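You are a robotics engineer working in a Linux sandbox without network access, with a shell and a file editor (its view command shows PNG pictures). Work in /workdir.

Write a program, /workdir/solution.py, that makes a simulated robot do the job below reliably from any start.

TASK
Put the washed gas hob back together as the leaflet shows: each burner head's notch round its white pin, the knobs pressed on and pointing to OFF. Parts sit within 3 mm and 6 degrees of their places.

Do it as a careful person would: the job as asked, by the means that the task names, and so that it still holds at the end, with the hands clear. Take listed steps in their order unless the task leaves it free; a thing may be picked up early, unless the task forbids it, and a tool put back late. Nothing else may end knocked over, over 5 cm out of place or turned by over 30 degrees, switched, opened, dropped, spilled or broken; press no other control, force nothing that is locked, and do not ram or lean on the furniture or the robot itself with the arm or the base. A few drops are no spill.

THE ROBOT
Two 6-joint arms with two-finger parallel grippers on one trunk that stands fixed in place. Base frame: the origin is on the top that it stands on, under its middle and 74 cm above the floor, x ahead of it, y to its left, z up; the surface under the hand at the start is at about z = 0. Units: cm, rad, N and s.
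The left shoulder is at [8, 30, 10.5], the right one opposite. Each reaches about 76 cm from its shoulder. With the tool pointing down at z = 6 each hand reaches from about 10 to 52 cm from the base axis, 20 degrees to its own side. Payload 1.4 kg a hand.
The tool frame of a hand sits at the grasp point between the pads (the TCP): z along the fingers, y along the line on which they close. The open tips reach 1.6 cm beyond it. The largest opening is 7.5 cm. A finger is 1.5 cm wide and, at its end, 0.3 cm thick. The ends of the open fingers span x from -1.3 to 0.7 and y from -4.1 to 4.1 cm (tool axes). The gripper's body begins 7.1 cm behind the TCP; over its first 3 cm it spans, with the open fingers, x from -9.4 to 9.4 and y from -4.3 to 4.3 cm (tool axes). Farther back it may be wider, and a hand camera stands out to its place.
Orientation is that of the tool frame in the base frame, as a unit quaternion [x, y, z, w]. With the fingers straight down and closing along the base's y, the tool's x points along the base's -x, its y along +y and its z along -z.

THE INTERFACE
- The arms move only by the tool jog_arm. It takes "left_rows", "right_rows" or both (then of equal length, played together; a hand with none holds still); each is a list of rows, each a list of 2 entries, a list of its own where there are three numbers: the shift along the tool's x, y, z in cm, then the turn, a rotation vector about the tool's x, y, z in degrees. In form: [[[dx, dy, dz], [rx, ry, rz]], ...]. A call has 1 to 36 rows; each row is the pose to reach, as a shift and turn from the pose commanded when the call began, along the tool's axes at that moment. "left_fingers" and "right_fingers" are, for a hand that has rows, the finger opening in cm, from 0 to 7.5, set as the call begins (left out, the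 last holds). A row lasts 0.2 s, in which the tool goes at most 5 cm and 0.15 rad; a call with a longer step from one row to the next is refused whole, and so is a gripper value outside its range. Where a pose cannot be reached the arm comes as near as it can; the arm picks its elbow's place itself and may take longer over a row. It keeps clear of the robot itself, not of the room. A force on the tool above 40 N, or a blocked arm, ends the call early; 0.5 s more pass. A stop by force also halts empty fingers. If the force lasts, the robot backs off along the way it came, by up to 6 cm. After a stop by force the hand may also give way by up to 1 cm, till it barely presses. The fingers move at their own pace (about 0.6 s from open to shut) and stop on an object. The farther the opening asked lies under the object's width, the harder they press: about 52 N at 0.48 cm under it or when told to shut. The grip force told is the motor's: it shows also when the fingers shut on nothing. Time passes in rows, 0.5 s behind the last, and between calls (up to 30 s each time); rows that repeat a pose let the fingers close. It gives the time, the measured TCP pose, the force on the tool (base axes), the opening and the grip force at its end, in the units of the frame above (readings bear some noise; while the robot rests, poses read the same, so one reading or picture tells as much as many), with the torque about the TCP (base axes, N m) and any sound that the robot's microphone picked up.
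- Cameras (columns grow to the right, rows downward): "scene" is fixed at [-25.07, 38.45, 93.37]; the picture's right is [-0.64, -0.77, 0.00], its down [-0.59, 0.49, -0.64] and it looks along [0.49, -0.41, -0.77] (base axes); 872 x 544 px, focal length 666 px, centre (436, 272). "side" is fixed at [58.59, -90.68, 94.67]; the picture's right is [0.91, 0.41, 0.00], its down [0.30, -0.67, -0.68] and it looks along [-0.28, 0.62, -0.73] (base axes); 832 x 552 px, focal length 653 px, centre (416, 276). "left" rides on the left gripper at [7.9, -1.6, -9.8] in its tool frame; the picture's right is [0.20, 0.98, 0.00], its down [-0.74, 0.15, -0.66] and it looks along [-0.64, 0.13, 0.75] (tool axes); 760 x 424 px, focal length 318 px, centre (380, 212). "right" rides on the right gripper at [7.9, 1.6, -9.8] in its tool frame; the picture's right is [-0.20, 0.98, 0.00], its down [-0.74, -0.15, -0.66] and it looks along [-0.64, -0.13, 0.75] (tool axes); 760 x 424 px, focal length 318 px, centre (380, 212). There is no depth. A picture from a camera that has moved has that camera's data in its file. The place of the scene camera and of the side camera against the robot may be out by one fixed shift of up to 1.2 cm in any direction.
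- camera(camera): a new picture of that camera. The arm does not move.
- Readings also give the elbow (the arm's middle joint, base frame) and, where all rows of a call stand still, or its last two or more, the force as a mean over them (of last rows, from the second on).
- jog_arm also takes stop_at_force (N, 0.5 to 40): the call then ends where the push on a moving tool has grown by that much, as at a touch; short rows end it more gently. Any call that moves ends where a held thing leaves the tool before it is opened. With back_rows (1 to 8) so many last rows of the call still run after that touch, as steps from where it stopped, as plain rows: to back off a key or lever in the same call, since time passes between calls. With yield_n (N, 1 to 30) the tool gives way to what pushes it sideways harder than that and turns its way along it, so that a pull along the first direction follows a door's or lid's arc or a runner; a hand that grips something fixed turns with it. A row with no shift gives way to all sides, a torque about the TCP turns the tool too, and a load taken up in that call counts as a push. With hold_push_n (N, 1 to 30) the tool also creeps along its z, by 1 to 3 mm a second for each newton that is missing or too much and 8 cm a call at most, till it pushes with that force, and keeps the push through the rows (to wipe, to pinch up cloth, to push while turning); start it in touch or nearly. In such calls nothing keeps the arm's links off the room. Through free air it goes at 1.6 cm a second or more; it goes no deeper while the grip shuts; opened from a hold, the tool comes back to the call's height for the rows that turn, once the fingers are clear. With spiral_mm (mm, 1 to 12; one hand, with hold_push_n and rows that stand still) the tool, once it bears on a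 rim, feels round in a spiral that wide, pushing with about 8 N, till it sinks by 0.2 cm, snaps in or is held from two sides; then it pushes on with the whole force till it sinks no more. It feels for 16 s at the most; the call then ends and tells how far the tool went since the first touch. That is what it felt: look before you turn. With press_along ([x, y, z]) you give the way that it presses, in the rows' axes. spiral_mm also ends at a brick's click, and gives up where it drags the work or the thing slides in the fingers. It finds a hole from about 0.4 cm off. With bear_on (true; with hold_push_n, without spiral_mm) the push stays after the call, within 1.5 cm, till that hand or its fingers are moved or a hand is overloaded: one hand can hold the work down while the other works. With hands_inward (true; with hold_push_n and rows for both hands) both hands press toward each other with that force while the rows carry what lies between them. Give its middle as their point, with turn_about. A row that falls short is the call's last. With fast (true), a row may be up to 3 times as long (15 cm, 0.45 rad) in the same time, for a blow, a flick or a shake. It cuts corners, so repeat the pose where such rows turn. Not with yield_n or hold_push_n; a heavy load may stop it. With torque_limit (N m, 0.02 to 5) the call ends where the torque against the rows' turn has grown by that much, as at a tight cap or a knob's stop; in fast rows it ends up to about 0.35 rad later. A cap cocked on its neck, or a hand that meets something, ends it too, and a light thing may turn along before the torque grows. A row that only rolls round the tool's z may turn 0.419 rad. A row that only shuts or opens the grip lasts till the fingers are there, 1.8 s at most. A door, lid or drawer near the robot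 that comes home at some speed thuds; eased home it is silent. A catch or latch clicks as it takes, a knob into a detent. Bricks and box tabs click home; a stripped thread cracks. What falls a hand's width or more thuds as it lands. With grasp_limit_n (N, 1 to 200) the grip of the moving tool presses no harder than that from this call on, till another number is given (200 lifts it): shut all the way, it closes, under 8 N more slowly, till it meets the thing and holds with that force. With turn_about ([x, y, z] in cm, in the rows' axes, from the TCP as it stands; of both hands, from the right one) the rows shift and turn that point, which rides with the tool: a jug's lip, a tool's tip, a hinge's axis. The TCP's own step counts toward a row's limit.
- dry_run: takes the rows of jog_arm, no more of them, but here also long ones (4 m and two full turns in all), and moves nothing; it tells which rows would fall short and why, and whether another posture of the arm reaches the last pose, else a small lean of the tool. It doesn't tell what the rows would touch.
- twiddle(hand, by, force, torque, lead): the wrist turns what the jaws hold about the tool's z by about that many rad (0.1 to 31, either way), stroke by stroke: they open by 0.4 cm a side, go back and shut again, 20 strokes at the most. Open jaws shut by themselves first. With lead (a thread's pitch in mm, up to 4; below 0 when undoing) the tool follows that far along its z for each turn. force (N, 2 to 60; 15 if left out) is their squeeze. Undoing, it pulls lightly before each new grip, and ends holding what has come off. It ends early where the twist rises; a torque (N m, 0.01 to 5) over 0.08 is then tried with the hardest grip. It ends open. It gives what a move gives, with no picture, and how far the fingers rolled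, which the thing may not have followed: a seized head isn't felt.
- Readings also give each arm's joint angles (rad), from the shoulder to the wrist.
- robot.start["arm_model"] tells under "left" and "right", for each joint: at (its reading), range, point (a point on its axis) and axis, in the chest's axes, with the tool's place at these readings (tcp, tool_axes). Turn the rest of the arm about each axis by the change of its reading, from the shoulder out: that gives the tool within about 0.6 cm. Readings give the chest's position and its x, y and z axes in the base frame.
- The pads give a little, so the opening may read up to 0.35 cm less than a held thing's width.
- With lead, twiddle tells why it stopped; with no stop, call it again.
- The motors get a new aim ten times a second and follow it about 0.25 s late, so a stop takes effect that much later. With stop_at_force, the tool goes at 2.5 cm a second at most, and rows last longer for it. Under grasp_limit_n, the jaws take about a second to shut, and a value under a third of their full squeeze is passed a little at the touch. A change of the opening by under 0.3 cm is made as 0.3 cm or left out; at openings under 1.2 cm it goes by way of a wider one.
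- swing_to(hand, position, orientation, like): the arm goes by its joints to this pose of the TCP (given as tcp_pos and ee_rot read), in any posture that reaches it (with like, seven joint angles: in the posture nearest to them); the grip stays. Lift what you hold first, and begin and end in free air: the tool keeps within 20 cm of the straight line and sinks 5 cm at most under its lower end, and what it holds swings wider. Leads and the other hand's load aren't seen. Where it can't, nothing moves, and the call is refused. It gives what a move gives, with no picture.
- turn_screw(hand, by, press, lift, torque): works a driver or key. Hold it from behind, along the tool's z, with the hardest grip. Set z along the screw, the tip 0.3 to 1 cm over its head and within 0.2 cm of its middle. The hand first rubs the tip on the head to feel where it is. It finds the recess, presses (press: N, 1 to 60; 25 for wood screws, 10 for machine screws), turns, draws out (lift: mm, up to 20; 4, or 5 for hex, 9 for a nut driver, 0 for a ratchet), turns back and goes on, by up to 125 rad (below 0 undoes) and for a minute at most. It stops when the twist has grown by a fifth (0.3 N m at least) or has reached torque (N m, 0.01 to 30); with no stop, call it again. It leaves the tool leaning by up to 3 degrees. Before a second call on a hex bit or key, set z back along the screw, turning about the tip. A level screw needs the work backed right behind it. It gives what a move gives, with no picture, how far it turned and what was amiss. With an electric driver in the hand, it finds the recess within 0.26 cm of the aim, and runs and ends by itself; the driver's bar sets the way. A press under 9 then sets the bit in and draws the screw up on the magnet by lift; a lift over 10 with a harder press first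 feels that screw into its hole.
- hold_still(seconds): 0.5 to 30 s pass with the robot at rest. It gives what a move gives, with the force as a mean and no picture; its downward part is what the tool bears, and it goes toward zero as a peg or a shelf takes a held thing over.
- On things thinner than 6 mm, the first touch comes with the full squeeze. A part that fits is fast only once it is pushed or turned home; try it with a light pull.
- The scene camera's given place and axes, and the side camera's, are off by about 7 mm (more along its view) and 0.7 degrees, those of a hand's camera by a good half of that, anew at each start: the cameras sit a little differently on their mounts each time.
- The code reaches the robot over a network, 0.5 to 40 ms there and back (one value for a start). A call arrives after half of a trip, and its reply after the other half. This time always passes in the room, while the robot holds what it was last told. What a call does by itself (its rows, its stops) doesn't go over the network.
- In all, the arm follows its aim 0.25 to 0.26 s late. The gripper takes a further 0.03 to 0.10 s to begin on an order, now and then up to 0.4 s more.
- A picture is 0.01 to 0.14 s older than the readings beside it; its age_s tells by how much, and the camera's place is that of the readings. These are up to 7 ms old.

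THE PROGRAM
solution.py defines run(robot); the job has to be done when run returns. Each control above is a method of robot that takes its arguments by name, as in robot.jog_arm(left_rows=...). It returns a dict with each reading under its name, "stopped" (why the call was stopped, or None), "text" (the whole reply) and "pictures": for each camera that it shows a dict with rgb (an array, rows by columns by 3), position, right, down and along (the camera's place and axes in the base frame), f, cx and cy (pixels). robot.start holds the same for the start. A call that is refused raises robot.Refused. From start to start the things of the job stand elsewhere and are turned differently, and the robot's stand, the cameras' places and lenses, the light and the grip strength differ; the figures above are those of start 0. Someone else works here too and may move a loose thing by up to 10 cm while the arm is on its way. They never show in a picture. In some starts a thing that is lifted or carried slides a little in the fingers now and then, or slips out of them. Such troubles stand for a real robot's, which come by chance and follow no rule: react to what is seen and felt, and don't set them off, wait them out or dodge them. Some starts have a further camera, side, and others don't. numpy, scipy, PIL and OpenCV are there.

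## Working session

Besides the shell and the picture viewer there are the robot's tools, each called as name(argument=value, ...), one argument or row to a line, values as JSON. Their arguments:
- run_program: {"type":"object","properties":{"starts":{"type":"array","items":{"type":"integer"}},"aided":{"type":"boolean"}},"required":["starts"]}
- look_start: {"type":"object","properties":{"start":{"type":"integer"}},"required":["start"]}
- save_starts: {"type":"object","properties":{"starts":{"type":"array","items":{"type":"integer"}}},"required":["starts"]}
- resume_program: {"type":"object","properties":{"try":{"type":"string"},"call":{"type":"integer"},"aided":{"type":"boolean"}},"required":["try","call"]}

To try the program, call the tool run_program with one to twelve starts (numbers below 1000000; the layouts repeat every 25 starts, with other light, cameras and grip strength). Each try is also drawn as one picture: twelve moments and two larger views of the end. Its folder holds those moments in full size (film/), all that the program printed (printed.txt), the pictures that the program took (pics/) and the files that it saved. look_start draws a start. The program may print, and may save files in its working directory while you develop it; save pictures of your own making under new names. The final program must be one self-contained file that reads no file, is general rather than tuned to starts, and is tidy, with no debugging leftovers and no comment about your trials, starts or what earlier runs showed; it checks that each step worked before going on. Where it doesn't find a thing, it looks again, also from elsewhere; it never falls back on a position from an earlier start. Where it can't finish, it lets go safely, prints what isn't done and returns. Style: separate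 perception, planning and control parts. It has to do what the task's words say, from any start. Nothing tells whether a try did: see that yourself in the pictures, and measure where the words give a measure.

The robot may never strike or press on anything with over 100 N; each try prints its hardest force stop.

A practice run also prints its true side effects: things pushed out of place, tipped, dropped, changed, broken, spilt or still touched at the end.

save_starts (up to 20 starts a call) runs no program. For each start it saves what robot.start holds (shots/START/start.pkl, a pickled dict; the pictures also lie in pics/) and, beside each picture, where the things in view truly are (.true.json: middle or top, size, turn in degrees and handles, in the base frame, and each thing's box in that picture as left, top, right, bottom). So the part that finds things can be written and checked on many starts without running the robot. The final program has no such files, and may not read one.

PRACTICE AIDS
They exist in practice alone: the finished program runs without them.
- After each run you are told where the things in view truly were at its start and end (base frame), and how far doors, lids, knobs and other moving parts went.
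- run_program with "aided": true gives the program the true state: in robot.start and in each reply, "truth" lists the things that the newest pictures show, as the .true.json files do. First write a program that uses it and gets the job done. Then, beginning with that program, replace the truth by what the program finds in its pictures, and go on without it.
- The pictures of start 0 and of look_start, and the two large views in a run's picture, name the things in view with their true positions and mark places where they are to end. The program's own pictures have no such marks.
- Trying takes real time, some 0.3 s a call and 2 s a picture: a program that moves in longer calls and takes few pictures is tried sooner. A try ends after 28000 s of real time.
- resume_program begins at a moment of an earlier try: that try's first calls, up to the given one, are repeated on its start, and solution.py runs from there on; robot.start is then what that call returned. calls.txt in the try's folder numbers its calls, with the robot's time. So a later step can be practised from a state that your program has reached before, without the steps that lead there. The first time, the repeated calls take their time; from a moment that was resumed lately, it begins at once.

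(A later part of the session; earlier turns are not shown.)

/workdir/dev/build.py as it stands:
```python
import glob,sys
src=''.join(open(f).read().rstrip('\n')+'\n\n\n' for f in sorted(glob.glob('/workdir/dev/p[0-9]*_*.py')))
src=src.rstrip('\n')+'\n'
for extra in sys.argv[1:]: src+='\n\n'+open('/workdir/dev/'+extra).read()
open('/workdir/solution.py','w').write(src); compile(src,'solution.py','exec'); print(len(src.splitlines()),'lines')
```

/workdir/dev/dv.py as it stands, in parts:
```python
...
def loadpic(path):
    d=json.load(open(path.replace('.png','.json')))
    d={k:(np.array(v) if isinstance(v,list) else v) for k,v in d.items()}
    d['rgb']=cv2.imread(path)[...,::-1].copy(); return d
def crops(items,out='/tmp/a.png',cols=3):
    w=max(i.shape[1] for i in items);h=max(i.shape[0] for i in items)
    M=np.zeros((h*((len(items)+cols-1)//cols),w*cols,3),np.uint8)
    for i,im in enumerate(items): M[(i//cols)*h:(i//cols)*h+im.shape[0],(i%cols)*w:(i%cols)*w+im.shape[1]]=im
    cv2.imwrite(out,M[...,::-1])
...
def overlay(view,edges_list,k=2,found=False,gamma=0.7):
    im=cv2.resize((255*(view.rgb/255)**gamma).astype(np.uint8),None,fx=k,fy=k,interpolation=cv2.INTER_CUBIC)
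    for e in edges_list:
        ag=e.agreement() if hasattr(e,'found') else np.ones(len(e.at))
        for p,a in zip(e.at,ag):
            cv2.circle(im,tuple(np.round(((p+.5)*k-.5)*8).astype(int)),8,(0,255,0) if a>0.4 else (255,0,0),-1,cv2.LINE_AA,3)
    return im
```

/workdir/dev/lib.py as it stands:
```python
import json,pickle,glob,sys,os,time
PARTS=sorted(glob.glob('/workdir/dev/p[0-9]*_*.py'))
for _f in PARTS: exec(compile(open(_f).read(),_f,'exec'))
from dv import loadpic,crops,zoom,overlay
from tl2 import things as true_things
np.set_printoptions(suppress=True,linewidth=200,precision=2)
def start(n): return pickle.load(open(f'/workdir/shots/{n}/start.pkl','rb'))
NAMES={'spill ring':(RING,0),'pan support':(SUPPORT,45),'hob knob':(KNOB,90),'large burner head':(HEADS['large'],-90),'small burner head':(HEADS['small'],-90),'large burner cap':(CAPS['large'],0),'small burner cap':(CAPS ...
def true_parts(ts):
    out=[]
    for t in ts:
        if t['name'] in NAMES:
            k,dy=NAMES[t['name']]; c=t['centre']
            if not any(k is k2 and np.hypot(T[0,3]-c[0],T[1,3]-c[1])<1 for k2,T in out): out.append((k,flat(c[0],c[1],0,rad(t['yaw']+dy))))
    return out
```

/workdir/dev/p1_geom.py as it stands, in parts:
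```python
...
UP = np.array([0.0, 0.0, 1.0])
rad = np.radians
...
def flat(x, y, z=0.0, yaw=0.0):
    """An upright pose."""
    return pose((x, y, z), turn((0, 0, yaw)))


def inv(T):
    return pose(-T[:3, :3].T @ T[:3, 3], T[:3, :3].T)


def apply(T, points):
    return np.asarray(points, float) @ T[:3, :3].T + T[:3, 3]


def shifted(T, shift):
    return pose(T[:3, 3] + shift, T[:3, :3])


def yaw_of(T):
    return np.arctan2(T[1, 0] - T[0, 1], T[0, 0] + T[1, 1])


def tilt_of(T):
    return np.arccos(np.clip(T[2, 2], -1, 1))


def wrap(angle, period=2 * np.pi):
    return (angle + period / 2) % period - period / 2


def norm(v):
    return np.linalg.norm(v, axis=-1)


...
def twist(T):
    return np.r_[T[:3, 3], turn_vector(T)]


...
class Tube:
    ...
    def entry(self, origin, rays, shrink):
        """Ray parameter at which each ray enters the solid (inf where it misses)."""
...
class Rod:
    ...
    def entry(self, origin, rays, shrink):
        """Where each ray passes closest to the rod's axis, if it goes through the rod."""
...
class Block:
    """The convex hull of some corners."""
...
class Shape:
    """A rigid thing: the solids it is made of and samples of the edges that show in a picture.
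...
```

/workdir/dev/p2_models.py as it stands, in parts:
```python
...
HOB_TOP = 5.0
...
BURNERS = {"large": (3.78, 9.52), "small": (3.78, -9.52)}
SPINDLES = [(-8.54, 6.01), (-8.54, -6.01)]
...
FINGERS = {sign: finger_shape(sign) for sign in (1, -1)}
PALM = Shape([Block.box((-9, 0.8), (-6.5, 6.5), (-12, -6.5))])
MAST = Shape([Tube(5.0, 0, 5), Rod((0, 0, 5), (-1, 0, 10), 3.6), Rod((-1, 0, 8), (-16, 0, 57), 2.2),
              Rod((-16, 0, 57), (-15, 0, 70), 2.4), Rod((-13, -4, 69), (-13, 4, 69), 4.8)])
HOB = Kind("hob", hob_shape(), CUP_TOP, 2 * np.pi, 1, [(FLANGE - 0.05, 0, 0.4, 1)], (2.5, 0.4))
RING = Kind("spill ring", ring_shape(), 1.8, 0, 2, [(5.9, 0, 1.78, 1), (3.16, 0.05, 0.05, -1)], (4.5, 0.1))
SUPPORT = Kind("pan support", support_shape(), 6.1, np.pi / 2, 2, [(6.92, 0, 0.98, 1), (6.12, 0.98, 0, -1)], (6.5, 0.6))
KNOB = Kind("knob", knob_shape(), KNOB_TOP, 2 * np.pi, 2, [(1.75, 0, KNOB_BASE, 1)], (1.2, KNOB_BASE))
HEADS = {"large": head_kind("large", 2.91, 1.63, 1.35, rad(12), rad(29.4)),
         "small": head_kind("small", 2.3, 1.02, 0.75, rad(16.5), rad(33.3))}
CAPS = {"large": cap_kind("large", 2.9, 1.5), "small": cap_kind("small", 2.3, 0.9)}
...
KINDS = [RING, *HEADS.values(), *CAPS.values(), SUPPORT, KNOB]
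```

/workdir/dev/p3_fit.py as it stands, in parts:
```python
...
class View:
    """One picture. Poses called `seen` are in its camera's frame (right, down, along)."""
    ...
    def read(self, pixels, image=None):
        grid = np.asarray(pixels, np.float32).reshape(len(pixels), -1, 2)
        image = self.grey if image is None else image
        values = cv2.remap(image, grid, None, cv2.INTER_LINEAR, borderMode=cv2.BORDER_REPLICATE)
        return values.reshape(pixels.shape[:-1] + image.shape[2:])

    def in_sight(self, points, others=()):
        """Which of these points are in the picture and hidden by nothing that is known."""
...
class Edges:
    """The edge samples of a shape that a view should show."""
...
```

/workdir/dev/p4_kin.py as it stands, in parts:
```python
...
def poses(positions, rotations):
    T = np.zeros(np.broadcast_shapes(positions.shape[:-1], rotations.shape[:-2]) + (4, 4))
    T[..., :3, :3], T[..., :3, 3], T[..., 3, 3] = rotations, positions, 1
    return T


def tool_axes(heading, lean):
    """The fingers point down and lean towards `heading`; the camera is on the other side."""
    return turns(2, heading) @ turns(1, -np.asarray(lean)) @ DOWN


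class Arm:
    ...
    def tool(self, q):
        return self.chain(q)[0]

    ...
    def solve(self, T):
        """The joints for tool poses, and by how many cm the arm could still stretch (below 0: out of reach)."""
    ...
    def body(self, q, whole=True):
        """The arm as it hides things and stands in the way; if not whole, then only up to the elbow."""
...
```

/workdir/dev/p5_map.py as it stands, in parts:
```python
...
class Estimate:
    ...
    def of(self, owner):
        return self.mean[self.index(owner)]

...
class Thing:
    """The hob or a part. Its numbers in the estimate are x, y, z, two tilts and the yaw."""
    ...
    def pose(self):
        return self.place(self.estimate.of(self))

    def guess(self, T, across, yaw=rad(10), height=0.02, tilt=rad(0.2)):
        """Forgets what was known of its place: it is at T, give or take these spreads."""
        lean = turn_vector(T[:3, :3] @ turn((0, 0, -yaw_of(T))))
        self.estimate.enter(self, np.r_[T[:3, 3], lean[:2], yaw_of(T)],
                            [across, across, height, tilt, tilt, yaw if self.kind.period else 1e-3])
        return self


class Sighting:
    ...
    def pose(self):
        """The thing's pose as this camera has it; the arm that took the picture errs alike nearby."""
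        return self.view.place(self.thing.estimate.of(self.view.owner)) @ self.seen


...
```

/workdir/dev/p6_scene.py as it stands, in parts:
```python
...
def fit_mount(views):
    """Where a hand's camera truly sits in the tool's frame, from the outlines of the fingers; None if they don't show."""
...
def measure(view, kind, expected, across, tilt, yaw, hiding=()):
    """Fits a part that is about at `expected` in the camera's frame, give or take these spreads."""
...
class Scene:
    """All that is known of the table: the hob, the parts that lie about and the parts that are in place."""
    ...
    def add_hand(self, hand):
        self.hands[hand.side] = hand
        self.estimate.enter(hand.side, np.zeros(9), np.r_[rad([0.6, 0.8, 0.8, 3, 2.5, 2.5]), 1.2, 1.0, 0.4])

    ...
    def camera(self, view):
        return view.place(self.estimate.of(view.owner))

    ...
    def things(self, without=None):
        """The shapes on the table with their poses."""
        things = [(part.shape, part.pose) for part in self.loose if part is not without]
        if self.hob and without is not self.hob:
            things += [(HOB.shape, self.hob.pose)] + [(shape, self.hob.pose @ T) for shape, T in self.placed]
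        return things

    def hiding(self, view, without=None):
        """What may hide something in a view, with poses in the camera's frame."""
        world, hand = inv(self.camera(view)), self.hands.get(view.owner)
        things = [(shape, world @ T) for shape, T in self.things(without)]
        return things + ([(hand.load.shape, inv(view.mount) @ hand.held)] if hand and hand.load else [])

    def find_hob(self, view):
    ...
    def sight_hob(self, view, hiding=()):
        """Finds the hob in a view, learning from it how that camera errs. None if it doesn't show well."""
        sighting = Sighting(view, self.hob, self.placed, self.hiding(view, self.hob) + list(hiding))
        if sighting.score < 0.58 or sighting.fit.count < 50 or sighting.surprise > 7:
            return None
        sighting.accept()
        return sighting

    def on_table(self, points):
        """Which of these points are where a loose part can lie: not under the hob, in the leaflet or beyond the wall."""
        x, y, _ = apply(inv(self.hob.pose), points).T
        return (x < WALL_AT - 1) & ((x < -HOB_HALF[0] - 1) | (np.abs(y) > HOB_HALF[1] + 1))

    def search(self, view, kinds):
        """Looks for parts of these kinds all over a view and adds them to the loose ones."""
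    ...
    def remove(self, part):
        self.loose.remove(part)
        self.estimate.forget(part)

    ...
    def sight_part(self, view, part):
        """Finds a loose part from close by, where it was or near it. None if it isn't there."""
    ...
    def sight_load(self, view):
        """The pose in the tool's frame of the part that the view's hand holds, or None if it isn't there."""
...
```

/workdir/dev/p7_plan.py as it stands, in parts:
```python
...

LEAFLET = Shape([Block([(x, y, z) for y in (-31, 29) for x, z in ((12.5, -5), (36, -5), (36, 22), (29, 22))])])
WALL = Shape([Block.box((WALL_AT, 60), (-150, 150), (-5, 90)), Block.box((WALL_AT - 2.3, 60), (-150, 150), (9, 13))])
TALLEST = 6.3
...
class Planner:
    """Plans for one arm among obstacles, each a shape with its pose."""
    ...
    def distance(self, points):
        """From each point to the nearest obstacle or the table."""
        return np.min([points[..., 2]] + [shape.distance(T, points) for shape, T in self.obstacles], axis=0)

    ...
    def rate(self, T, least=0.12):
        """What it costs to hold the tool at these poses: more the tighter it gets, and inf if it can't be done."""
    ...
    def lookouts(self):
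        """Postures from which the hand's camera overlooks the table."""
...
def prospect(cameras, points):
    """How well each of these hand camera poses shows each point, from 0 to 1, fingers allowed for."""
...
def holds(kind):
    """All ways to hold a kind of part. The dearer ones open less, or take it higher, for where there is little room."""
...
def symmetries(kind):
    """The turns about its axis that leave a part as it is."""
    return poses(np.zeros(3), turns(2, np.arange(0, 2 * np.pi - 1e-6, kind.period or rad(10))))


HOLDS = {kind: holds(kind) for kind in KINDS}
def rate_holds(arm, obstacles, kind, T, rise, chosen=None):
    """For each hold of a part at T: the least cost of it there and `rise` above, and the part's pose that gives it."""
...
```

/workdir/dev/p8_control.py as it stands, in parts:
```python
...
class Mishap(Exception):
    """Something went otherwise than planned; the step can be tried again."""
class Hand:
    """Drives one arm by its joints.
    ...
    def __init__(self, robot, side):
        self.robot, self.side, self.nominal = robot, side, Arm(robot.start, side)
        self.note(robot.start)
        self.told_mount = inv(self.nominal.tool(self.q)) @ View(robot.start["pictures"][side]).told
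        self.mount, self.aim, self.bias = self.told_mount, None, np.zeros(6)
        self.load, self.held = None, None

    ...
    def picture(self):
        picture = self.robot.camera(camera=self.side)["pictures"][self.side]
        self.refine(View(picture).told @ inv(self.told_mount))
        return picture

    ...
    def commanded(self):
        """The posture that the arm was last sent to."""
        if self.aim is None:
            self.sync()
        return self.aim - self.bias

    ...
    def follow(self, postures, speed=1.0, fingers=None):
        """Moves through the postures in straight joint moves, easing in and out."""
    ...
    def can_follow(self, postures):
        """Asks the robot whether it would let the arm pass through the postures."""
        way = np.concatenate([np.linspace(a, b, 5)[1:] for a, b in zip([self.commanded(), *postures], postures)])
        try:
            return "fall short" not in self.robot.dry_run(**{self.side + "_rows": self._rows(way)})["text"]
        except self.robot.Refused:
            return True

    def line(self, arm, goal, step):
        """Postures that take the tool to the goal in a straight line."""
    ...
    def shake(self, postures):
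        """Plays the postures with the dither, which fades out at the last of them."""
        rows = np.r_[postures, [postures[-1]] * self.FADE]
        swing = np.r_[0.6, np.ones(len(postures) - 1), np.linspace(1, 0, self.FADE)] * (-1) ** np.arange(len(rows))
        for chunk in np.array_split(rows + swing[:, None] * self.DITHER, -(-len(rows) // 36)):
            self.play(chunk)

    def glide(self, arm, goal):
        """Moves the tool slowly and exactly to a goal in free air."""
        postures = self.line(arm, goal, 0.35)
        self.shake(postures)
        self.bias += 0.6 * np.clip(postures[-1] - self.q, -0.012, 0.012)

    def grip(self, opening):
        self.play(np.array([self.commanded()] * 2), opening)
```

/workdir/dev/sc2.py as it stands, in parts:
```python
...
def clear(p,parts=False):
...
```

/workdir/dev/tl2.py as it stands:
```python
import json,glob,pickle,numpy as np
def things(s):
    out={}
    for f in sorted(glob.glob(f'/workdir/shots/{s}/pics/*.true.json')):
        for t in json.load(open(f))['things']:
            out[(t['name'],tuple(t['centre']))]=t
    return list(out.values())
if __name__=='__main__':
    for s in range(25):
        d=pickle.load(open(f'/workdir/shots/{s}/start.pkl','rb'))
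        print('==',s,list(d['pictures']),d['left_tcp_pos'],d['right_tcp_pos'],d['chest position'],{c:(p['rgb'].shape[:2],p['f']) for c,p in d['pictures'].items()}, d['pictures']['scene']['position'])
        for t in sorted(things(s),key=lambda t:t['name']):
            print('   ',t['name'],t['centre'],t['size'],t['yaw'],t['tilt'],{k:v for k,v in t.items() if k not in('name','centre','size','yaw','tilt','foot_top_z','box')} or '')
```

View /workdir/start0/pics/000_scene.png

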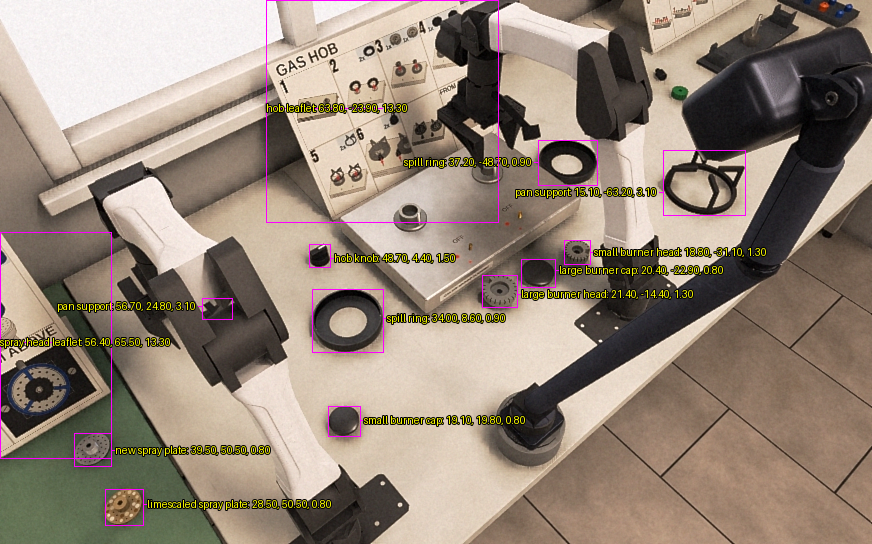

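```bash
cd /workdir/dev; python3 - <<'EOF'
s=open('p7_plan.py').read()
s=s.replace('''LEAFLET = Shape([Block([(x, y, z) for y in (-31, 29) for x, z in ((12.5, -5), (36, -5), (36, 22), (29, 22))])])
''','''LEAFLET, BACKDROP = (Shape([Block([(x, y, z) for y in ends for x, z in ((12.5, -5), (36, -5), (36, 22), (29, 22))])])
                     for ends in ((-31, 29), (-150, 150)))
''')
s+='''

class Seat:
    """A part's place on the hob. The part is let down in stages, with a look at each of the `levels` above it."""

    def __init__(self, name, kind, at, z, yaw, levels):
        self.name, self.kind, self.pose, self.levels = name, kind, flat(*at, z, rad(yaw)), levels


STEPS = [[Seat(f"the {size} burner's spill ring", RING, at, 0, 0, (4.4, 1.0)) for size, at in BURNERS.items()],
         *([Seat(f"the {size} burner head", HEADS[size], at, 1.15, 180, (2.6, 1.5))] for size, at in BURNERS.items()),
         *([Seat(f"the {size} burner cap", CAPS[size], at, 3.11, 0, (2.0, 0.95))] for size, at in BURNERS.items()),
         [Seat(f"the {size} burner's pan support", SUPPORT, at, 0, 45, (5.8, 2.2)) for size, at in BURNERS.items()],
         [Seat(f"the {side} knob", KNOB, at, 0, 0, (2.8, 1.75)) for side, at in zip(("left", "right"), SPINDLES)]]
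PICK_RISE = 4.0


def parked(hand):
    """The posture in which an arm waits, drawn in and turned outwards."""
    return np.array([rad(40) * np.sign(hand.nominal.base[1]), -0.7, 0.62, 1.35, 0, 0])


def obstacles(scene, hand, without=None):
    """What a hand has to keep clear of while the other arm waits."""
    waiting = [(scene.arm(other).body(parked(other)), np.eye(4)) for other in scene.hands.values() if other is not hand]
    return scene.things(without) + waiting + [(LEAFLET, scene.hob.pose), (WALL, scene.hob.pose), (MAST, np.eye(4))]


def planner_for(scene, hand, opening=None, without=None):
    load = (hand.load, hand.held) if hand.load else None
    return Planner(scene.arm(hand), obstacles(scene, hand, without), hand.opening if opening is None else opening, load)


def outlooks(scene, hand):
    """Postures from which a hand overlooks the table, and its camera's poses there."""
    arm = scene.arm(hand)
    postures = Planner(arm, obstacles(scene, hand) + [(BACKDROP, scene.hob.pose)]).lookouts()
    return postures, arm.tool(postures) @ hand.mount


def exposure(scene, camera, part):
    """The share of a part's rim that nothing known hides from a camera."""
    a = np.linspace(0, 2 * np.pi, 12, endpoint=False)
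    rays = apply(part.pose, np.c_[np.cos(a), np.sin(a), 0 * a] * part.kind.radius + 0.3 * UP) - camera[:3, 3]
    return np.all([shape.entry(T, camera[:3, 3], rays) > 1 for shape, T in scene.things(part)], axis=0).mean()


def close_looks(scene, part, busy):
    """Hands and postures to look at a part from close by, the best first. `busy` is the hand last in use."""
    heading, lean, short, z = np.array(list(itertools.product(rad(range(0, 360, 20)), rad(range(-20, 41, 10)),
                                                              (0, 3.5), (9, 11.5)))).T
    at = part.pose[:3, 3] + np.c_[-short * np.cos(heading), -short * np.sin(heading), z]
    tools, options = poses(at, tool_axes(heading, lean)), []
    for hand in scene.hands.values():
        planner, cameras = planner_for(scene, hand, 7.5), tools @ hand.mount
        postures = planner.arm.solve(tools)[0]
        costs = planner.rate(tools, least=1.5) + (hand is not busy) + 0.15 * norm(postures - hand.q) + 0.3 * z
        costs[prospect(cameras, part.pose[None, :3, 3])[:, 0] < 0.9] = np.inf
        options += [(costs[i] + 6 * (1 - exposure(scene, cameras[i], part)), hand, postures[i])
                    for i in np.argsort(costs)[:25] if np.isfinite(costs[i])]
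    return [option[1:] for option in sorted(options, key=lambda option: option[0])]


class Grasp:
    """A plan to take a part that lies at `origin` with a hold, and to bring it to `goal`."""

    def __init__(self, hand, hold, origin, goal, cost):
        self.hand, self.hold, self.origin, self.goal, self.cost = hand, hold, origin, goal, cost


class Ratings:
    """What all holds of a part cost for a hand, with the part at one place."""

    def __init__(self, scene, hand, part, T, rise, chosen=None):
        self.hand, self.holds = hand, HOLDS[part.kind]
        self.costs, self.frames = rate_holds(scene.arm(hand), obstacles(scene, hand, part), part.kind, T, rise, chosen)
        self.able = np.isfinite(self.costs)

    def best(self, count):
        """Marks the cheapest holds."""
        costs = self.costs + [hold.cost for hold in self.holds]
        return self.able & (costs <= np.sort(costs)[count])

    def towards(self, there, failed=()):
        """The best grasp from here to there. Tool poses like those that have `failed` cost more."""
        costs = self.costs + there.costs + [hold.cost for hold in self.holds]
        tools = self.frames @ np.array([hold.tool for hold in self.holds])
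        for hand, T in failed:
            if hand is self.hand:
                costs += 3 * np.exp(-np.square((tools - T)[:, :3] * (3, 3, 3, 0.4)).sum((1, 2)))
        i = costs.argmin()
        return Grasp(self.hand, self.holds[i], self.frames[i], there.frames[i], costs[i])


def plan_direct(scene, part, seats, busy, failed):
    """The best grasp that brings a part straight to one of the seats, and that seat."""
    options = []
    for hand in scene.hands.values():
        here = Ratings(scene, hand, part, part.pose, PICK_RISE)
        for seat in seats:
            there = Ratings(scene, hand, part, scene.hob.pose @ seat.pose, seat.levels[0], here.able)
            options.append((here.towards(there, failed), seat))
    return min(options, key=lambda option: option[0].cost + 0.4 * (option[0].hand is not busy))


def plan_relays(scene, part, seat, failed):
    """Grasps that bring a part to a spot on the table from which it can go to its seat, each with the cost of both."""
    kind, hands = part.kind, list(scene.hands.values())
    takes = [Ratings(scene, hand, part, part.pose, PICK_RISE) for hand in hands]
    sets = [Ratings(scene, hand, part, scene.hob.pose @ seat.pose, seat.levels[0]) for hand in hands]
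    first, last = (min(ratings, key=lambda each: each.costs.min()) for ratings in (takes, sets))
    spots = np.array(list(itertools.product(np.arange(14, 50, 3.0), np.arange(-60, 61, 3.0), [0.5])))
    room = np.min([shape.distance(T, spots) for shape, T in obstacles(scene, first.hand, part)], axis=0) - kind.radius
    strain = sum(np.square((norm(spots - each.hand.nominal.base) - 31) / 10) for each in (first, last))
    rank = np.where(room > 2.5, strain + 6 / np.maximum(room, 1) + norm(spots - part.pose[:3, 3]) / 30, np.inf)
    for _ in range(8):
        if np.isinf(rank.min()):
            return
        spot = spots[rank.argmin()]
        rank[norm(spots - spot) < 7] = np.inf
        options = []
        for yaw in np.arange(0, kind.period or 1e-3, rad(30)):
            T = flat(*spot[:2], 0, yaw)
            there = first.towards(Ratings(scene, first.hand, part, T, PICK_RISE, first.best(60)), failed)
            onward = Ratings(scene, last.hand, part, T, PICK_RISE, last.best(60)).towards(last)
            options.append((there, there.cost + onward.cost))
        grasp, cost = min(options, key=lambda option: option[1])
        if np.isfinite(cost):
            yield grasp, cost


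def like(kind, T, planned):
    """The pose T of a part, turned by a symmetry of the part to be as near as can be to the planned one."""
    extra = yaw_of(inv(planned) @ T)
    return T @ flat(0, 0, 0, (wrap(extra, kind.period) if kind.period else 0) - extra)
'''
open('p7_plan.py','w').write(s)
EOF
cat > p9_job.py <<'EOF'
# ======================================================================================
# The job
# ======================================================================================


class Job:
    """Finds the hob, then fetches and seats the parts in the leaflet's order."""

    ATTEMPTS = 10
    SURE = 0.66

    def __init__(self, robot):
        self.robot, self.scene = robot, Scene()
        for side in ("left", "right"):
            self.scene.add_hand(Hand(robot, side))
        self.hands = list(self.scene.hands.values())
        self.fixed = [name for name in robot.start["pictures"] if name not in self.scene.hands]
        self.open_seats = [seat for step in STEPS for seat in step]
        self.busy, self.acquainted, self.failed = None, [], []
        self.ground, self.covered, self.lost_at = None, None, None

    # ---- Looking and moving

    def look(self, name):
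        hand = self.scene.hands.get(name)
        return self.scene.view(name, hand.picture() if hand else self.robot.camera(camera=name)["pictures"][name])

    def move(self, hand, posture, fingers=None):
        """Takes an arm to a posture, round all that is in the way."""
        planner = planner_for(self.scene, hand, max(hand.opening, fingers or 0))
        path = planner.path(hand.commanded(), posture)
        if path is None or not hand.can_follow(path):
            raise Mishap(f"the {hand.side} arm finds no free way")
        hand.follow(path, 0.7 if hand.load else 1.0, fingers)

    def park(self, hand):
        if norm(hand.q - parked(hand)) > 0.1:
            self.move(hand, parked(hand))

    def engage(self, hand):
        """Makes a hand the one in use. The first time, it learns its arm's errors from looks at the hob."""
        for other in self.hands:
            if other is not hand:
                self.park(other)
        self.busy = hand
        if hand not in self.acquainted:
            self.acquainted.append(hand)
            postures, cameras = outlooks(self.scene, hand)
            corners = [(x, y, 0) for x in np.linspace(-11, 11, 4) for y in np.linspace(-17, 17, 5)]
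            worth = prospect(cameras, apply(self.scene.hob.pose, corners)).mean(1)
            for roll in (-0.8, 0.8, 0):
                self.move(hand, postures[np.argmax(worth - 0.3 * np.abs(postures[:, 5] - roll))], 7.5)
                self.scene.sight_hob(self.look(hand.side))

    def rise(self, hand, height):
        arm = self.scene.arm(hand)
        hand.follow(hand.line(arm, shifted(arm.tool(hand.q), height * UP), 1.5), 0.4)

    # ---- Finding things

    def prepare(self):
        """Draws the arms in, finds how the hands' cameras sit, and finds the hob."""
        for hand in self.hands:
            hand.follow([np.r_[hand.q[0], parked(hand)[1:]]])
            views = []
            for opening in (3.0, 7.5):
                hand.grip(opening)
                views.append(self.look(hand.side))
            mount = fit_mount(views)
            hand.mount = hand.mount if mount is None else mount
        for azimuth in (0, 40, -40):
            for hand in self.hands if azimuth else ():
                hand.follow([np.r_[rad(azimuth), parked(hand)[1:]]])
            for name in self.fixed + list(self.scene.hands):
                if not self.scene.hob:
                    self.scene.find_hob(self.look(name))
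            if self.scene.hob:
                break
        else:
            raise Mishap("the hob is nowhere to be seen")
        grid = np.array(list(itertools.product(np.arange(-39, 33, 3.0), np.arange(-63, 64, 3.0), [1 - HOB_TOP])))
        self.ground = apply(self.scene.hob.pose, grid)
        self.ground = self.ground[self.scene.on_table(self.ground)]
        self.covered = np.zeros(len(self.ground))
        self.overview(KINDS)

    def comb(self, view, kinds):
        """Searches a view for parts, and notes how much of the table it shows."""
        scene = self.scene
        scene.sight_hob(view)
        scene.search(view, kinds)
        points = apply(inv(scene.camera(view)), self.ground)
        shown = view.in_sight(points, scene.hiding(view)) * np.minimum(1, view.f / norm(points) / 10.5)
        self.covered = np.maximum(self.covered, shown)

    def overview(self, kinds):
        for hand in self.hands:
            self.park(hand)
        views = [self.look(name) for name in self.fixed]
        for view in views:
            self.comb(view, kinds)
        return views

    def survey(self, kind):
        """Looks for a kind of part with the hands' cameras, first where least has been seen, till one turns up."""
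        scene, kinds = self.scene, [each for each in KINDS if any(seat.kind is each for seat in self.open_seats)]
        near = scene.hob.pose[:3, 3] if self.lost_at is None else self.lost_at
        weights = 0.03 + np.exp(-np.square(norm(self.ground - near) / (50 if self.lost_at is None else 16)))
        options = {hand: outlooks(scene, hand) for hand in self.hands}
        worth = {hand: prospect(cameras, self.ground) for hand, (_, cameras) in options.items()}
        for count in range(16):
            if count == 8:
                self.covered[:] = 0
                self.overview(kinds)
            if scene.parts(kind, self.SURE if count < 8 else 0):
                return
            gains = {hand: np.maximum(worth[hand] - self.covered, 0) @ weights * (1.5 if hand is self.busy else 1)
                     for hand in self.hands}
            hand = max(gains, key=lambda each: gains[each].max())
            postures, best = options[hand][0], gains[hand].argmax()
            worth[hand][norm(postures - postures[best]) < 0.5] = 0
            self.engage(hand)
            self.move(hand, postures[best], 7.5)
            self.comb(self.look(hand.side), kinds)
        if not scene.parts(kind):
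            raise Mishap(f"no {kind.name} is to be seen")

    def lose(self, at):
        """A part isn't where it was: the table round there has to be looked over again."""
        self.lost_at = at
        self.covered[norm(self.ground - at) < 25] = 0

    def watch(self, hand, part):
        """Takes a close look at a part, and at what lies round it."""
        scene, view = self.scene, self.look(hand.side)
        sighting = scene.sight_part(view, part)
        if sighting is None:
            self.lose(part.pose[:3, 3])
            scene.remove(part)
            self.comb(view, [part.kind])
            raise Mishap(f"the {part.kind.name} isn't where it was")
        return sighting

    def locate(self, kind):
        """A part of this kind whose place and turn are known from close by."""
        if not self.scene.parts(kind, self.SURE):
            self.survey(kind)
        part = self.scene.parts(kind)[0]
        for hand, posture in close_looks(self.scene, part, self.busy)[:30:10]:
            if not part.examined:
                self.engage(hand)
                self.move(hand, posture, 7.5)
                self.watch(hand, part)
        if not part.examined:
            self.scene.remove(part)
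            raise Mishap(f"what looked like a {kind.name} is out of reach")
        self.lost_at = None
        return part

    # ---- Handling parts

    def pick(self, grasp, part):
        """Takes a part off the table, looking before each stage."""
        scene, hand, hold = self.scene, grasp.hand, grasp.hold
        self.engage(hand)
        self.move(hand, scene.arm(hand).solve(shifted(grasp.origin @ hold.tool, PICK_RISE * UP))[0], hold.opening)
        for level in (1.8, 0, 0, 0):
            at = like(part.kind, self.watch(hand, part).pose, grasp.origin)
            moved = twist(inv(grasp.origin) @ at)
            if norm(moved[:3]) > 2 or norm(moved[3:]) > rad(15):
                raise Mishap(f"the {part.kind.name} has moved")
            arm, goal = scene.arm(hand), at @ hold.tool
            if norm((arm.tool(hand.q) - goal)[:3, 3]) < 0.15:
                break
            hand.glide(arm, shifted(goal, level * UP))
        self.failed.append((hand, goal))
        hand.grip(0)
        if abs(hand.opening - hold.width + 0.15) > 0.45:
            hand.grip(hold.opening)
            raise Mishap(f"the fingers didn't shut on the {part.kind.name}")
        scene.remove(part)
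        hand.load, hand.held = part.kind, inv(arm.tool(hand.q)) @ at
        self.rise(hand, PICK_RISE)
        self.check_load(hand)

    def check_load(self, hand):
        """Sees how the part sits in the fingers now."""
        view = self.look(hand.side)
        held = self.scene.sight_load(view)
        if held is None:
            raise Mishap(f"the {hand.load.name} isn't in the fingers")
        hand.held = held
        return view

    def gauge(self, hand, place):
        """Looks at the held part and the hob. Gives the tool's pose that has the part at `place`, and how far off it is."""
        view = self.check_load(hand)
        sighting = self.scene.sight_hob(view)
        if sighting is None:
            raise Mishap("the hob doesn't show well")
        return sighting.pose @ place @ inv(hand.held), twist(inv(sighting.seen @ place) @ inv(hand.mount) @ hand.held)

    def bring(self, hand, goal, rise):
        """Carries the held part to above the goal. Returns the goal, turned as suits the hand best."""
        frames = goal @ symmetries(hand.load)
        tools = frames @ inv(hand.held)
        raised = poses(tools[:, :3, 3] + rise * UP, tools[:, :3, :3])
        planner = Planner(self.scene.arm(hand), obstacles(self.scene, hand), hand.opening + 1)
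        costs = planner.rate(tools, -0.2) + planner.rate(raised, -0.2)
        if np.isinf(costs.min()):
            raise Mishap(f"the {hand.load.name} can't be put there as it is held")
        self.move(hand, planner.arm.solve(raised[costs.argmin()])[0])
        return frames[costs.argmin()]

    def line_up(self, hand, place, level, tolerance):
        """Brings the held part to `level` over its place on the hob. Returns the tool's pose that will seat it."""
        for _ in range(5):
            goal, off = self.gauge(hand, place)
            if norm(off[:2]) < tolerance and abs(off[2] - level) < 0.25 and norm(off[3:]) < rad(2):
                break
            hand.glide(self.scene.arm(hand), shifted(goal, level * UP))
        return goal

    def insert(self, hand, seat):
        """Lets the held part down into its seat and sees that it went home."""
        scene = self.scene
        place = inv(scene.hob.pose) @ self.bring(hand, scene.hob.pose @ seat.pose, seat.levels[0])
        self.line_up(hand, place, seat.levels[0], 0.45)
        for _ in range(3):
            goal = self.line_up(hand, place, seat.levels[1], 0.07)
            hand.shake(hand.line(scene.arm(hand), shifted(goal, -0.3 * UP), 0.2))
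            off = self.gauge(hand, place)[1]
            if off[2] < 0.15:
                return place
            self.rise(hand, seat.levels[1] - off[2])
        raise Mishap(f"{seat.name} doesn't go home")

    def release(self, hand, opening, rise):
        hand.load = None
        hand.shake([hand.q])
        hand.grip(opening)
        self.rise(hand, rise)

    def put_down(self, hand, spot, opening):
        """Sets the held part on the table."""
        kind, arm = hand.load, self.scene.arm(hand)
        spot = self.bring(hand, spot, PICK_RISE)
        self.check_load(hand)
        hand.shake(hand.line(arm, shifted(spot, -0.4 * UP) @ inv(hand.held), 0.35))
        self.release(hand, opening, PICK_RISE)
        part = Thing(self.scene.estimate, kind).guess(spot, 1.0)
        part.merit = 1.0
        self.scene.loose.append(part)

    def confirm(self, hand, seat, place):
        """Sees whether the part that was let go sits right."""
        scene, view = self.scene, self.look(hand.side)
        expected = inv(scene.camera(view)) @ scene.hob.pose @ place
        hob = scene.sight_hob(view, [(seat.kind.shape, expected)])
        sighting = measure(view, seat.kind, hob.seen @ place, 0.3, rad(4), rad(5), scene.hiding(view))
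        found = inv(hob.seen) @ sighting.seen
        off = twist(inv(place) @ found)
        if sighting.score < 0.55 or norm(off[:3]) > 0.28 or norm(off[3:]) > rad(5):
            raise Mishap(f"{seat.name} doesn't sit right")
        scene.placed.append((seat.kind.shape, found))
        self.open_seats.remove(seat)
        self.failed.clear()

    def serve(self, seats):
        """Brings one part a stage nearer to one of these seats."""
        part = self.locate(seats[0].kind)
        grasp, seat = plan_direct(self.scene, part, seats, self.busy, self.failed)
        if grasp.cost > 9:
            views = None
            for relay, cost in plan_relays(self.scene, part, seat, self.failed):
                if cost + 3 < grasp.cost:
                    self.pick(relay, part)
                    return self.put_down(relay.hand, relay.goal, relay.hold.opening)
        if np.isinf(grasp.cost):
            raise Mishap(f"no way to bring the {part.kind.name} to its place")
        self.pick(grasp, part)
        place = self.insert(grasp.hand, seat)
        self.release(grasp.hand, grasp.hold.opening, max(PICK_RISE, seat.kind.height))
        self.confirm(grasp.hand, seat, place)

    def work(self):
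        self.prepare()
        for step in STEPS:
            for _ in range(self.ATTEMPTS):
                seats = [seat for seat in step if seat in self.open_seats]
                if seats:
                    try:
                        self.serve(seats)
                    except Mishap as mishap:
                        if any(hand.load for hand in self.hands):
                            raise
                        print(f"Trying again: {mishap}.")
        for hand in self.hands:
            self.park(hand)


def run(robot):
    job = Job(robot)
    job.work()
EOF
cat > dbg.py <<'EOF'
import pickle,time,traceback
np.set_printoptions(suppress=True,linewidth=220,precision=2)
class Rec:
    def __init__(s,robot): s.r=robot; s.start=robot.start; s.Refused=robot.Refused; s.log=[]; s.t=0; s.truth=None; s.npic=0
    def __getattr__(s,n):
        f=getattr(s.r,n)
        def g(**k):
            try: r=f(**k)
            except s.Refused as e:
                say('REFUSED',n,e); s.log.append((n,k,str(e))); raise
            s.t=r.get('t',s.t); s.truth=r.get('truth',s.truth); s.npic+=n=='camera'
            if r.get('stopped'): say('STOPPED',n,r['stopped'])
            for l in r['text'].split('\n'):
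                if 'sound' in l or 'heard' in l or 'click' in l or 'thud' in l: say('SOUND',l)
            s.log.append((n,k,{a:({c:{x:y for x,y in p.items() if x!='rgb'} for c,p in b.items()} if a=='pictures' else b) for a,b in r.items()})); return r
        return g
_T0=time.time(); _R=None; _F=open('trace.txt','w'); _SNAP=[]
def say(*a):
    print('[%d c%d p%d t%.0f]'%(time.time()-_T0,len(_R.log),_R.npic,_R.t),*a,file=_F,flush=True)
def fmt(v): return '(%.2f %.2f %.2f | %.1f %.1f %.1f)'%(*v[:3],*np.degrees(v[3:]))
def hook(owner,name,before=None,after=None):
    f=getattr(owner,name) if owner else globals()[name]
    def g(*a,**k):
        if before: before(*a,**k)
        try: r=f(*a,**k)
        except Mishap as e:
            if not hasattr(e,'told'): e.told=1; say('MISHAP in',name,e)
            raise
        if after: after(r,*a,**k)
        return r
    setattr(owner,name,g) if owner else globals().__setitem__(name,g)
def parts(sc): return ' '.join('%s%s(%.0f,%.0f)%.2f'%(p.kind.name[0],p.kind.family[:2],*p.pose[:2,3],p.merit) for p in sc.loose)
def sg(s): return s and 'sc %.2f n %d sur %.1f'%(s.score,s.fit.count,s.surprise)
hook(Job,'prepare',after=lambda r,j: say('hob',fmt(twist(j.scene.hob.pose))))
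hook(Job,'comb',after=lambda r,j,v,k: say('comb',v.owner,parts(j.scene)))
hook(Job,'serve',lambda j,s: say('=== serve',s[0].name))
hook(Job,'move')
hook(Job,'locate')
hook(Job,'engage',after=lambda r,j,h: say('engage',h.side,np.degrees(j.scene.estimate.of(h.side)[:6]),j.scene.estimate.of(h.side)[6:]))
hook(Job,'watch',after=lambda r,j,h,p: say('  watch',p.kind.name,sg(r),fmt(twist(r.pose)),'in tool',fmt(twist(h.mount@r.seen))[:20]))
hook(Job,'pick',lambda j,g,p: say('pick',g.hand.side,'cost %.1f'%g.cost,'lean %.0f'%np.degrees(np.pi-tilt_of(g.hold.tool)),'at',g.hold.tool[:3,3],'open',g.hold.opening),
     lambda r,j,g,p: say('  held vs plan',fmt(twist(g.hold.tool@g.hand.held)),'width',g.hand.opening))
hook(Job,'gauge',after=lambda r,j,h,p: say('  gauge',fmt(r[1]),'F',h.force,'lag',(h.nominal.tool(h.q)-h.nominal.tool(h.aim-h.bias))[:3,3]))
hook(Job,'insert',lambda j,h,s: say('insert',s.name))
hook(Job,'put_down',lambda j,h,s,o: say('put down',fmt(twist(s))))
hook(Job,'confirm',after=lambda r,j,h,s,p: say('CONFIRMED',s.name,fmt(twist(inv(p)@j.scene.placed[-1][1]))))
hook(None,'measure',after=lambda r,v,k,e,*a: say('    measure',sg(r),fmt(twist(inv(e)@r.seen))))
hook(Scene,'sight_hob',after=lambda r,*a: say('    hob',sg(r)))
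def snap(r,j,name):
    sc=j.scene
    _SNAP.append(dict(pic=_R.npic,call=len(_R.log),name=name,truth=_R.truth,camera=sc.camera(r),hob=sc.hob and sc.hob.pose,
        placed=[(next(k.name for k in KINDS if k.shape is s),T) for s,T in sc.placed],
        hand=name in sc.hands and dict(q=r.q,mount=r.mount,opening=r.opening,load=sc.hands[name].load and sc.hands[name].load.name,held=sc.hands[name].held,errors=sc.estimate.of(name))))
hook(Job,'look',after=snap)
_run=run
def run(robot):
    global _R
    _R=Rec(robot)
    try: _run(_R)
    except Exception: say(traceback.format_exc()); print('EXC',traceback.format_exc()[-300:])
    finally: say('end'); pickle.dump((_R.log,_SNAP),open('log.pkl','wb'))
EOF
python3 - <<'EOF'
s=open('/workdir/dev/p9_job.py').read()
s=s.replace("hand.shake([hand.q])","hand.shake(hand.q[None])")
open('/workdir/dev/p9_job.py','w').write(s)
EOF
python3 build.py dbg.py
```

```text
1989 lines
```

run_program(
  starts=[0],
  aided=true,
)

```text
start 0: the program ran to its end; ended at 99 s after 63 calls; force stops 0; side effects: hob bowl0 is still touched; picture: runs/011_start0/film.png
truly, at the start (base frame, cm): spill ring middle [34.0, 8.6, 0.9], turned -135.0 degrees; large burner head middle [21.4, -14.4, 1.3], turned 97.0 degrees; large burner cap middle [20.4, -22.9, 0.8], turned 177.0 degrees; pan support middle [56.7, 24.8, 3.1], turned 157.0 degrees; spill ring middle [37.2, -48.7, 0.9], turned -81.0 degrees; small burner head middle [18.8, -31.1, 1.3], turned -55.0 degrees; small burner cap middle [19.1, 19.8, 0.8], turned -8.0 degrees; pan support middle [15.1, -63.2, 3.1], turned 94.0 degrees; hob knob middle [48.7, 4.4, 1.5], turned 179.0 degrees; hob knob middle [14.9, -38.9, 1.5], turned 134.0 degrees; new spray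 plate middle [39.5, 50.5, 0.8], turned -90.0 degrees; hob leaflet middle [63.8, -23.9, 13.3], turned -92.0 degrees; limescaled spray plate middle [28.5, 50.5, 0.8], turned -90.0 degrees; clamping knob middle [18.5, 51.5, 0.9], turned -90.0 degrees; spray head leaflet middle [56.4, 65.5, 13.3], turned -90.0 degrees
truly, at the end (base frame, cm): spill ring middle [41.9, -30.5, 7.1], turned 160.0 degrees; large burner head middle [21.4, -14.4, 1.3], turned 97.0 degrees; large burner cap middle [20.4, -22.9, 0.8], turned 177.0 degrees; pan support middle [56.7, 24.8, 3.1], turned 157.0 degrees; spill ring middle [37.2, -48.7, 0.9], turned -81.0 degrees; small burner head middle [18.8, -31.1, 1.3], turned -55.0 degrees; small burner cap middle [19.1, 19.8, 0.8], turned -8.0 degrees; pan support middle [15.1, -63.2, 3.1], turned 94.0 degrees; hob knob middle [48.7, 4.4, 1.5], turned 179.0 degrees; hob knob middle [14.9, -38.9, 1.5], turned 134.0 degrees; clamping knob middle [18.5, 51.5, 0.9], turned -90.0 degrees; limescaled spray plate middle [28.5, 50.5, 0.8], turned -90.0 degrees; hob leaflet middle [63.8, -23.9, 13.3], turned -92.0 degrees; new spray plate middle [39.5, 50.5, 0.8], turned -90.0 degrees; spray guard middle [18.5, 79.0, 1.3], turned -90.0 degrees
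Trying again: the spill ring isn't where it was.
EXC , line 1953, in g
    try: r=f(*a,**k)
           ~^^^^^^^^
  File "solution.py", line 1819, in gauge
    view = self.check_load(hand)
  File "solution.py", line 1813, in check_load
    raise Mishap(f"the {hand.load.name} isn't in the fingers")
<run_path>.Mishap: the spill ring isn't in the fingers
```

```bash
cd /workdir/runs/011_start0; cat trace.txt | cut -c1-200; ls pics | head -50; head -5 calls.txt
```

```text
[16 c19 p7 t18]     hob sc 0.86 n 462 sur 0.6
[20 c19 p7 t18] comb scene sri(34,8)0.78 sri(38,-49)0.78 lhe(22,-15)0.76 she(19,-32)0.79 lca(21,-23)0.76 sca(64,-42)0.59 psu(57,24)0.83 kkn(49,4)0.81
[21 c19 p7 t18]     hob sc 0.84 n 470 sur 1.8
[26 c19 p7 t18] comb side sri(34,8)0.78 she(19,-32)0.79 lca(21,-23)0.76 sca(64,-42)0.59 psu(57,24)0.83 kkn(49,4)0.81 sri(37,-49)0.79 lhe(21,-14)0.80 she(39,49)0.58 sca(18,20)0.78 psu(15,-63)0.82 kkn(1
[26 c19 p7 t18] hob (37.98 -21.15 5.00 | -0.1 -0.1 0.0)
[26 c19 p7 t18] === serve the large burner's spill ring
[33 c22 p8 t31]     hob sc 0.81 n 332 sur 1.8
[36 c25 p9 t34]     hob sc 0.80 n 360 sur 1.5
[38 c28 p10 t36]     hob sc 0.88 n 315 sur 1.5
[38 c28 p10 t36] engage right [-0.03 -0.2  -0.03 -3.   -1.42 -1.86] [-1.12  0.34 -0.12]
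[40 c31 p11 t38]   watch spill ring sc 0.75 n 151 sur 1.2 (37.48 -49.11 -0.08 | 0.0 0.3 0.0) in tool (1.68 1.33 10.17 | -
[40 c31 p11 t38] pick right cost 1.0 lean 15 at [-0.01 -5.78  1.95] open 2.2
[40 c31 p11 t38] engage right [-0.01 -0.23 -0.04 -3.08 -1.36 -1.81] [-1.1   0.36 -0.13]
[43 c34 p12 t40]   watch spill ring sc 0.79 n 133 sur 1.1 (37.43 -49.12 -0.03 | -0.2 0.3 -0.0) in tool (1.41 5.43 5.99 | -6
[46 c36 p13 t46]   watch spill ring sc 0.73 n 135 sur 1.2 (37.51 -48.95 -0.02 | -0.1 0.2 0.1) in tool (0.97 6.00 3.56 | -7
[49 c38 p14 t50]   watch spill ring sc 0.67 n 143 sur 1.3 (37.55 -48.89 0.01 | -0.2 0.1 0.1) in tool (0.64 5.86 1.92 | -7
[54 c40 p15 t54]     hob None
[54 c40 p15 t54] comb right sri(34,8)0.78 she(19,-32)0.79 lca(21,-23)0.76 sca(64,-42)0.59 psu(57,24)0.83 kkn(49,4)0.81 lhe(21,-14)0.80 she(39,49)0.58 sca(18,20)0.78 psu(15,-63)0.82 kkn(14,-39)0.83
[54 c40 p15 t54] MISHAP in watch the spill ring isn't where it was
[54 c40 p15 t54] === serve the large burner's spill ring
[55 c40 p15 t54] engage right [-0.06 -0.27 -0.09 -2.96 -1.17 -1.85] [-1.11  0.44 -0.17]
[60 c43 p16 t62]   watch spill ring sc 0.75 n 163 sur 2.3 (34.08 8.57 0.13 | 0.6 -0.1 0.0) in tool (0.83 0.53 9.95 | 76
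[60 c43 p16 t62] pick right cost 1.3 lean 20 at [-0.04  5.78  1.97] open 2.2
[60 c43 p16 t62] engage right [-0.09 -0.19 -0.12 -2.87 -1.23 -1.9 ] [-1.17  0.42 -0.14]
[62 c46 p17 t64]   watch spill ring sc 0.73 n 155 sur 2.1 (33.99 8.52 0.08 | 0.8 0.1 -0.0) in tool (1.74 -5.54 6.02 | 1
[65 c48 p18 t69]   watch spill ring sc 0.71 n 153 sur 2.5 (34.13 8.40 0.10 | 0.8 0.1 -0.2) in tool (1.32 -6.05 3.52 | 1
[69 c50 p19 t74]   watch spill ring sc 0.67 n 149 sur 2.0 (34.11 8.40 0.10 | 0.8 0.2 -0.1) in tool (0.62 -5.89 1.86 | 1
[73 c53 p20 t77]     measure sc 0.62 n 139 sur 3.7 (0.51 0.09 0.17 | -0.6 -0.3 0.0)
[74 c53 p20 t77]     measure sc 0.63 n 139 sur 1.1 (0.53 0.07 0.16 | -0.7 -0.3 0.0)
[74 c53 p20 t77]   held vs plan (0.43 0.06 0.15 | -0.4 -0.3 -0.1) width 0.34
[74 c53 p20 t77] insert the small burner's spill ring
[81 c56 p21 t84]     measure sc 0.63 n 139 sur 0.1 (-0.00 -0.00 0.01 | 0.0 0.0 -0.0)
[81 c56 p21 t84]     hob sc 0.84 n 230 sur 1.3
[81 c56 p21 t84]   gauge (-0.07 0.41 3.94 | 0.5 1.4 0.7) F [5.8 0.6 1.1] lag [-0.21  0.22 -0.33]
[85 c58 p22 t88]     measure sc 0.62 n 139 sur 0.0 (0.00 -0.00 -0.00 | -0.0 -0.0 -0.0)
[85 c58 p22 t88]     hob sc 0.83 n 230 sur 1.1
[85 c58 p22 t88]   gauge (-0.21 0.09 4.07 | 0.7 0.8 -0.4) F [ 0.8 -0.5 -0.6] lag [-0.11 -0.01 -0.08]
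[89 c60 p23 t92]     measure sc 0.64 n 139 sur 0.0 (0.00 0.00 -0.00 | -0.0 0.0 -0.0)
[90 c60 p23 t92]     hob sc 0.82 n 225 sur 0.7
[90 c60 p23 t92]   gauge (-0.21 -0.02 4.18 | 0.2 0.6 -0.0) F [ 0.9  0.4 -0.5] lag [-0.09 -0.04 -0.04]
[91 c61 p24 t92]     measure sc 0.64 n 139 sur 0.0 (-0.00 0.00 0.00 | 0.0 -0.0 -0.0)
[92 c61 p24 t92]     hob sc 0.82 n 225 sur 0.6
[92 c61 p24 t92]   gauge (-0.21 -0.02 4.18 | 0.2 0.6 -0.0) F [ 0.9  0.4 -0.5] lag [-0.09 -0.04 -0.04]
[98 c63 p25 t99]     measure sc 0.48 n 139 sur 0.1 (-0.01 0.01 0.00 | -0.1 -0.0 0.0)
[99 c63 p25 t99]     measure sc 0.48 n 139 sur 0.0 (-0.01 0.01 0.00 | -0.1 -0.0 0.0)
[99 c63 p25 t99] MISHAP in gauge the spill ring isn't in the fingers
[99 c63 p25 t99] Traceback (most recent call last):
  File "solution.py", line 1987, in run
    try: _run(_R)
         ~~~~^^^^
  File "solution.py", line 1926, in run
    job.work()
    ~~~~~~~~^^
  File "solution.py", line 1915, in work
    self.serve(seats)
    ~~~~~~~~~~^^^^^^^
  File "solution.py", line 1953, in g
    try: r=f(*a,**k)
           ~^^^^^^^^
  File "solution.py", line 1904, in serve
    place = self.insert(grasp.hand, seat)
  File "solution.py", line 1953, in g
    try: r=f(*a,**k)
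           ~^^^^^^^^
  File "solution.py", line 1852, in insert
    goal = self.line_up(hand, place, seat.levels[1], 0.07)
  File "solution.py", line 1840, in line_up
    goal, off = self.gauge(hand, place)
                ~~~~~~~~~~^^^^^^^^^^^^^
  File "solution.py", line 1953, in g
    try: r=f(*a,**k)
           ~^^^^^^^^
  File "solution.py", line 1819, in gauge
    view = self.check_load(hand)
  File "solution.py", line 1813, in check_load
    raise Mishap(f"the {hand.load.name} isn't in the fingers")
<run_path>.Mishap: the spill ring isn't in the fingers

[99 c63 p25 t99] end
000_left.json
000_left.png
000_right.json
000_right.png
000_scene.json
000_scene.png
000_side.json
000_side.png
004_left.json
004_left.png
007_left.json
007_left.png
011_right.json
011_right.png
014_right.json
014_right.png
015_scene.json
015_scene.png
021_scene.json
021_scene.png
022_side.json
022_side.png
026_right.json
026_right.png
030_right.json
030_right.png
033_right.json
033_right.png
036_right.json
036_right.png
040_right.json
040_right.png
043_right.json
043_right.png
045_right.json
045_right.png
048_right.json
048_right.png
052_right.json
052_right.png
055_right.json
055_right.png
058_right.json
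058_right.png
060_right.json
060_right.png
064_right.json
064_right.png
068_right.json
068_right.png
1 0.8 s swing_to
2 2.9 s jog_arm
3 4.2 s jog_arm
4 4.3 s camera
5 5.8 s jog_arm
```

```bash
cd /workdir/dev; cat > rv.py <<'EOF'
from lib import *
KN={k.name:k for k in KINDS}
class Run:
    def __init__(s,name):
        s.dir=glob.glob(f'/workdir/runs/{name}*')[0]; s.log,s.snaps=pickle.load(open(s.dir+'/log.pkl','rb'))
        s.files=[f for f in sorted(glob.glob(s.dir+'/pics/*.png'),key=lambda f:int(os.path.basename(f).split('_')[0])) if not os.path.basename(f).startswith('000')]
        s.files=s.files[len(s.files)-len(s.snaps):]
    def view(s,p):
        sn=s.snaps[p-1]; v=View(loadpic(s.files[p-1])); h=sn['hand']
        if h: v.mount=h['mount']; v.blockers=[(shape,inv(h['mount'])@pose((0,sign*h['opening']/2,0))) for sign,shape in FINGERS.items()]+[(PALM,inv(h['mount']))]
        return v,sn
    def draw(s,p,extra=(),k=2,gamma=.7,hob=True):
        v,sn=s.view(p); h=sn['hand']; W=inv(sn['camera']); items=list(extra)
        if h and h['load']: items.append((KN[h['load']].shape,inv(h['mount'])@h['held']))
        if hob and p<len(s.snaps) and sn['hob'] is not None:
            items+=[(HOB.shape,W@sn['hob'])]+[(KN[n].shape,W@sn['hob']@T) for n,T in sn['placed']]
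        return overlay(v,[Edges(v,sh,T,[i for i in items if i[0] is not sh or i[1] is not T]).measure(2) for sh,T in items],k,gamma=gamma)
if __name__=='__main__':
    r=Run(sys.argv[1]); mode=sys.argv[2]; ps=list(map(int,sys.argv[3:]))
    if mode=='raw': crops([r.view(p)[0].rgb.astype(np.uint8)[::-1,::-1] for p in ps],cols=2)
    else: crops([r.draw(p,hob=mode=='hob')[::-1,::-1] for p in ps],cols=1)
EOF
python3 rv.py 011 load 20 25
```

```text
(no output)
```

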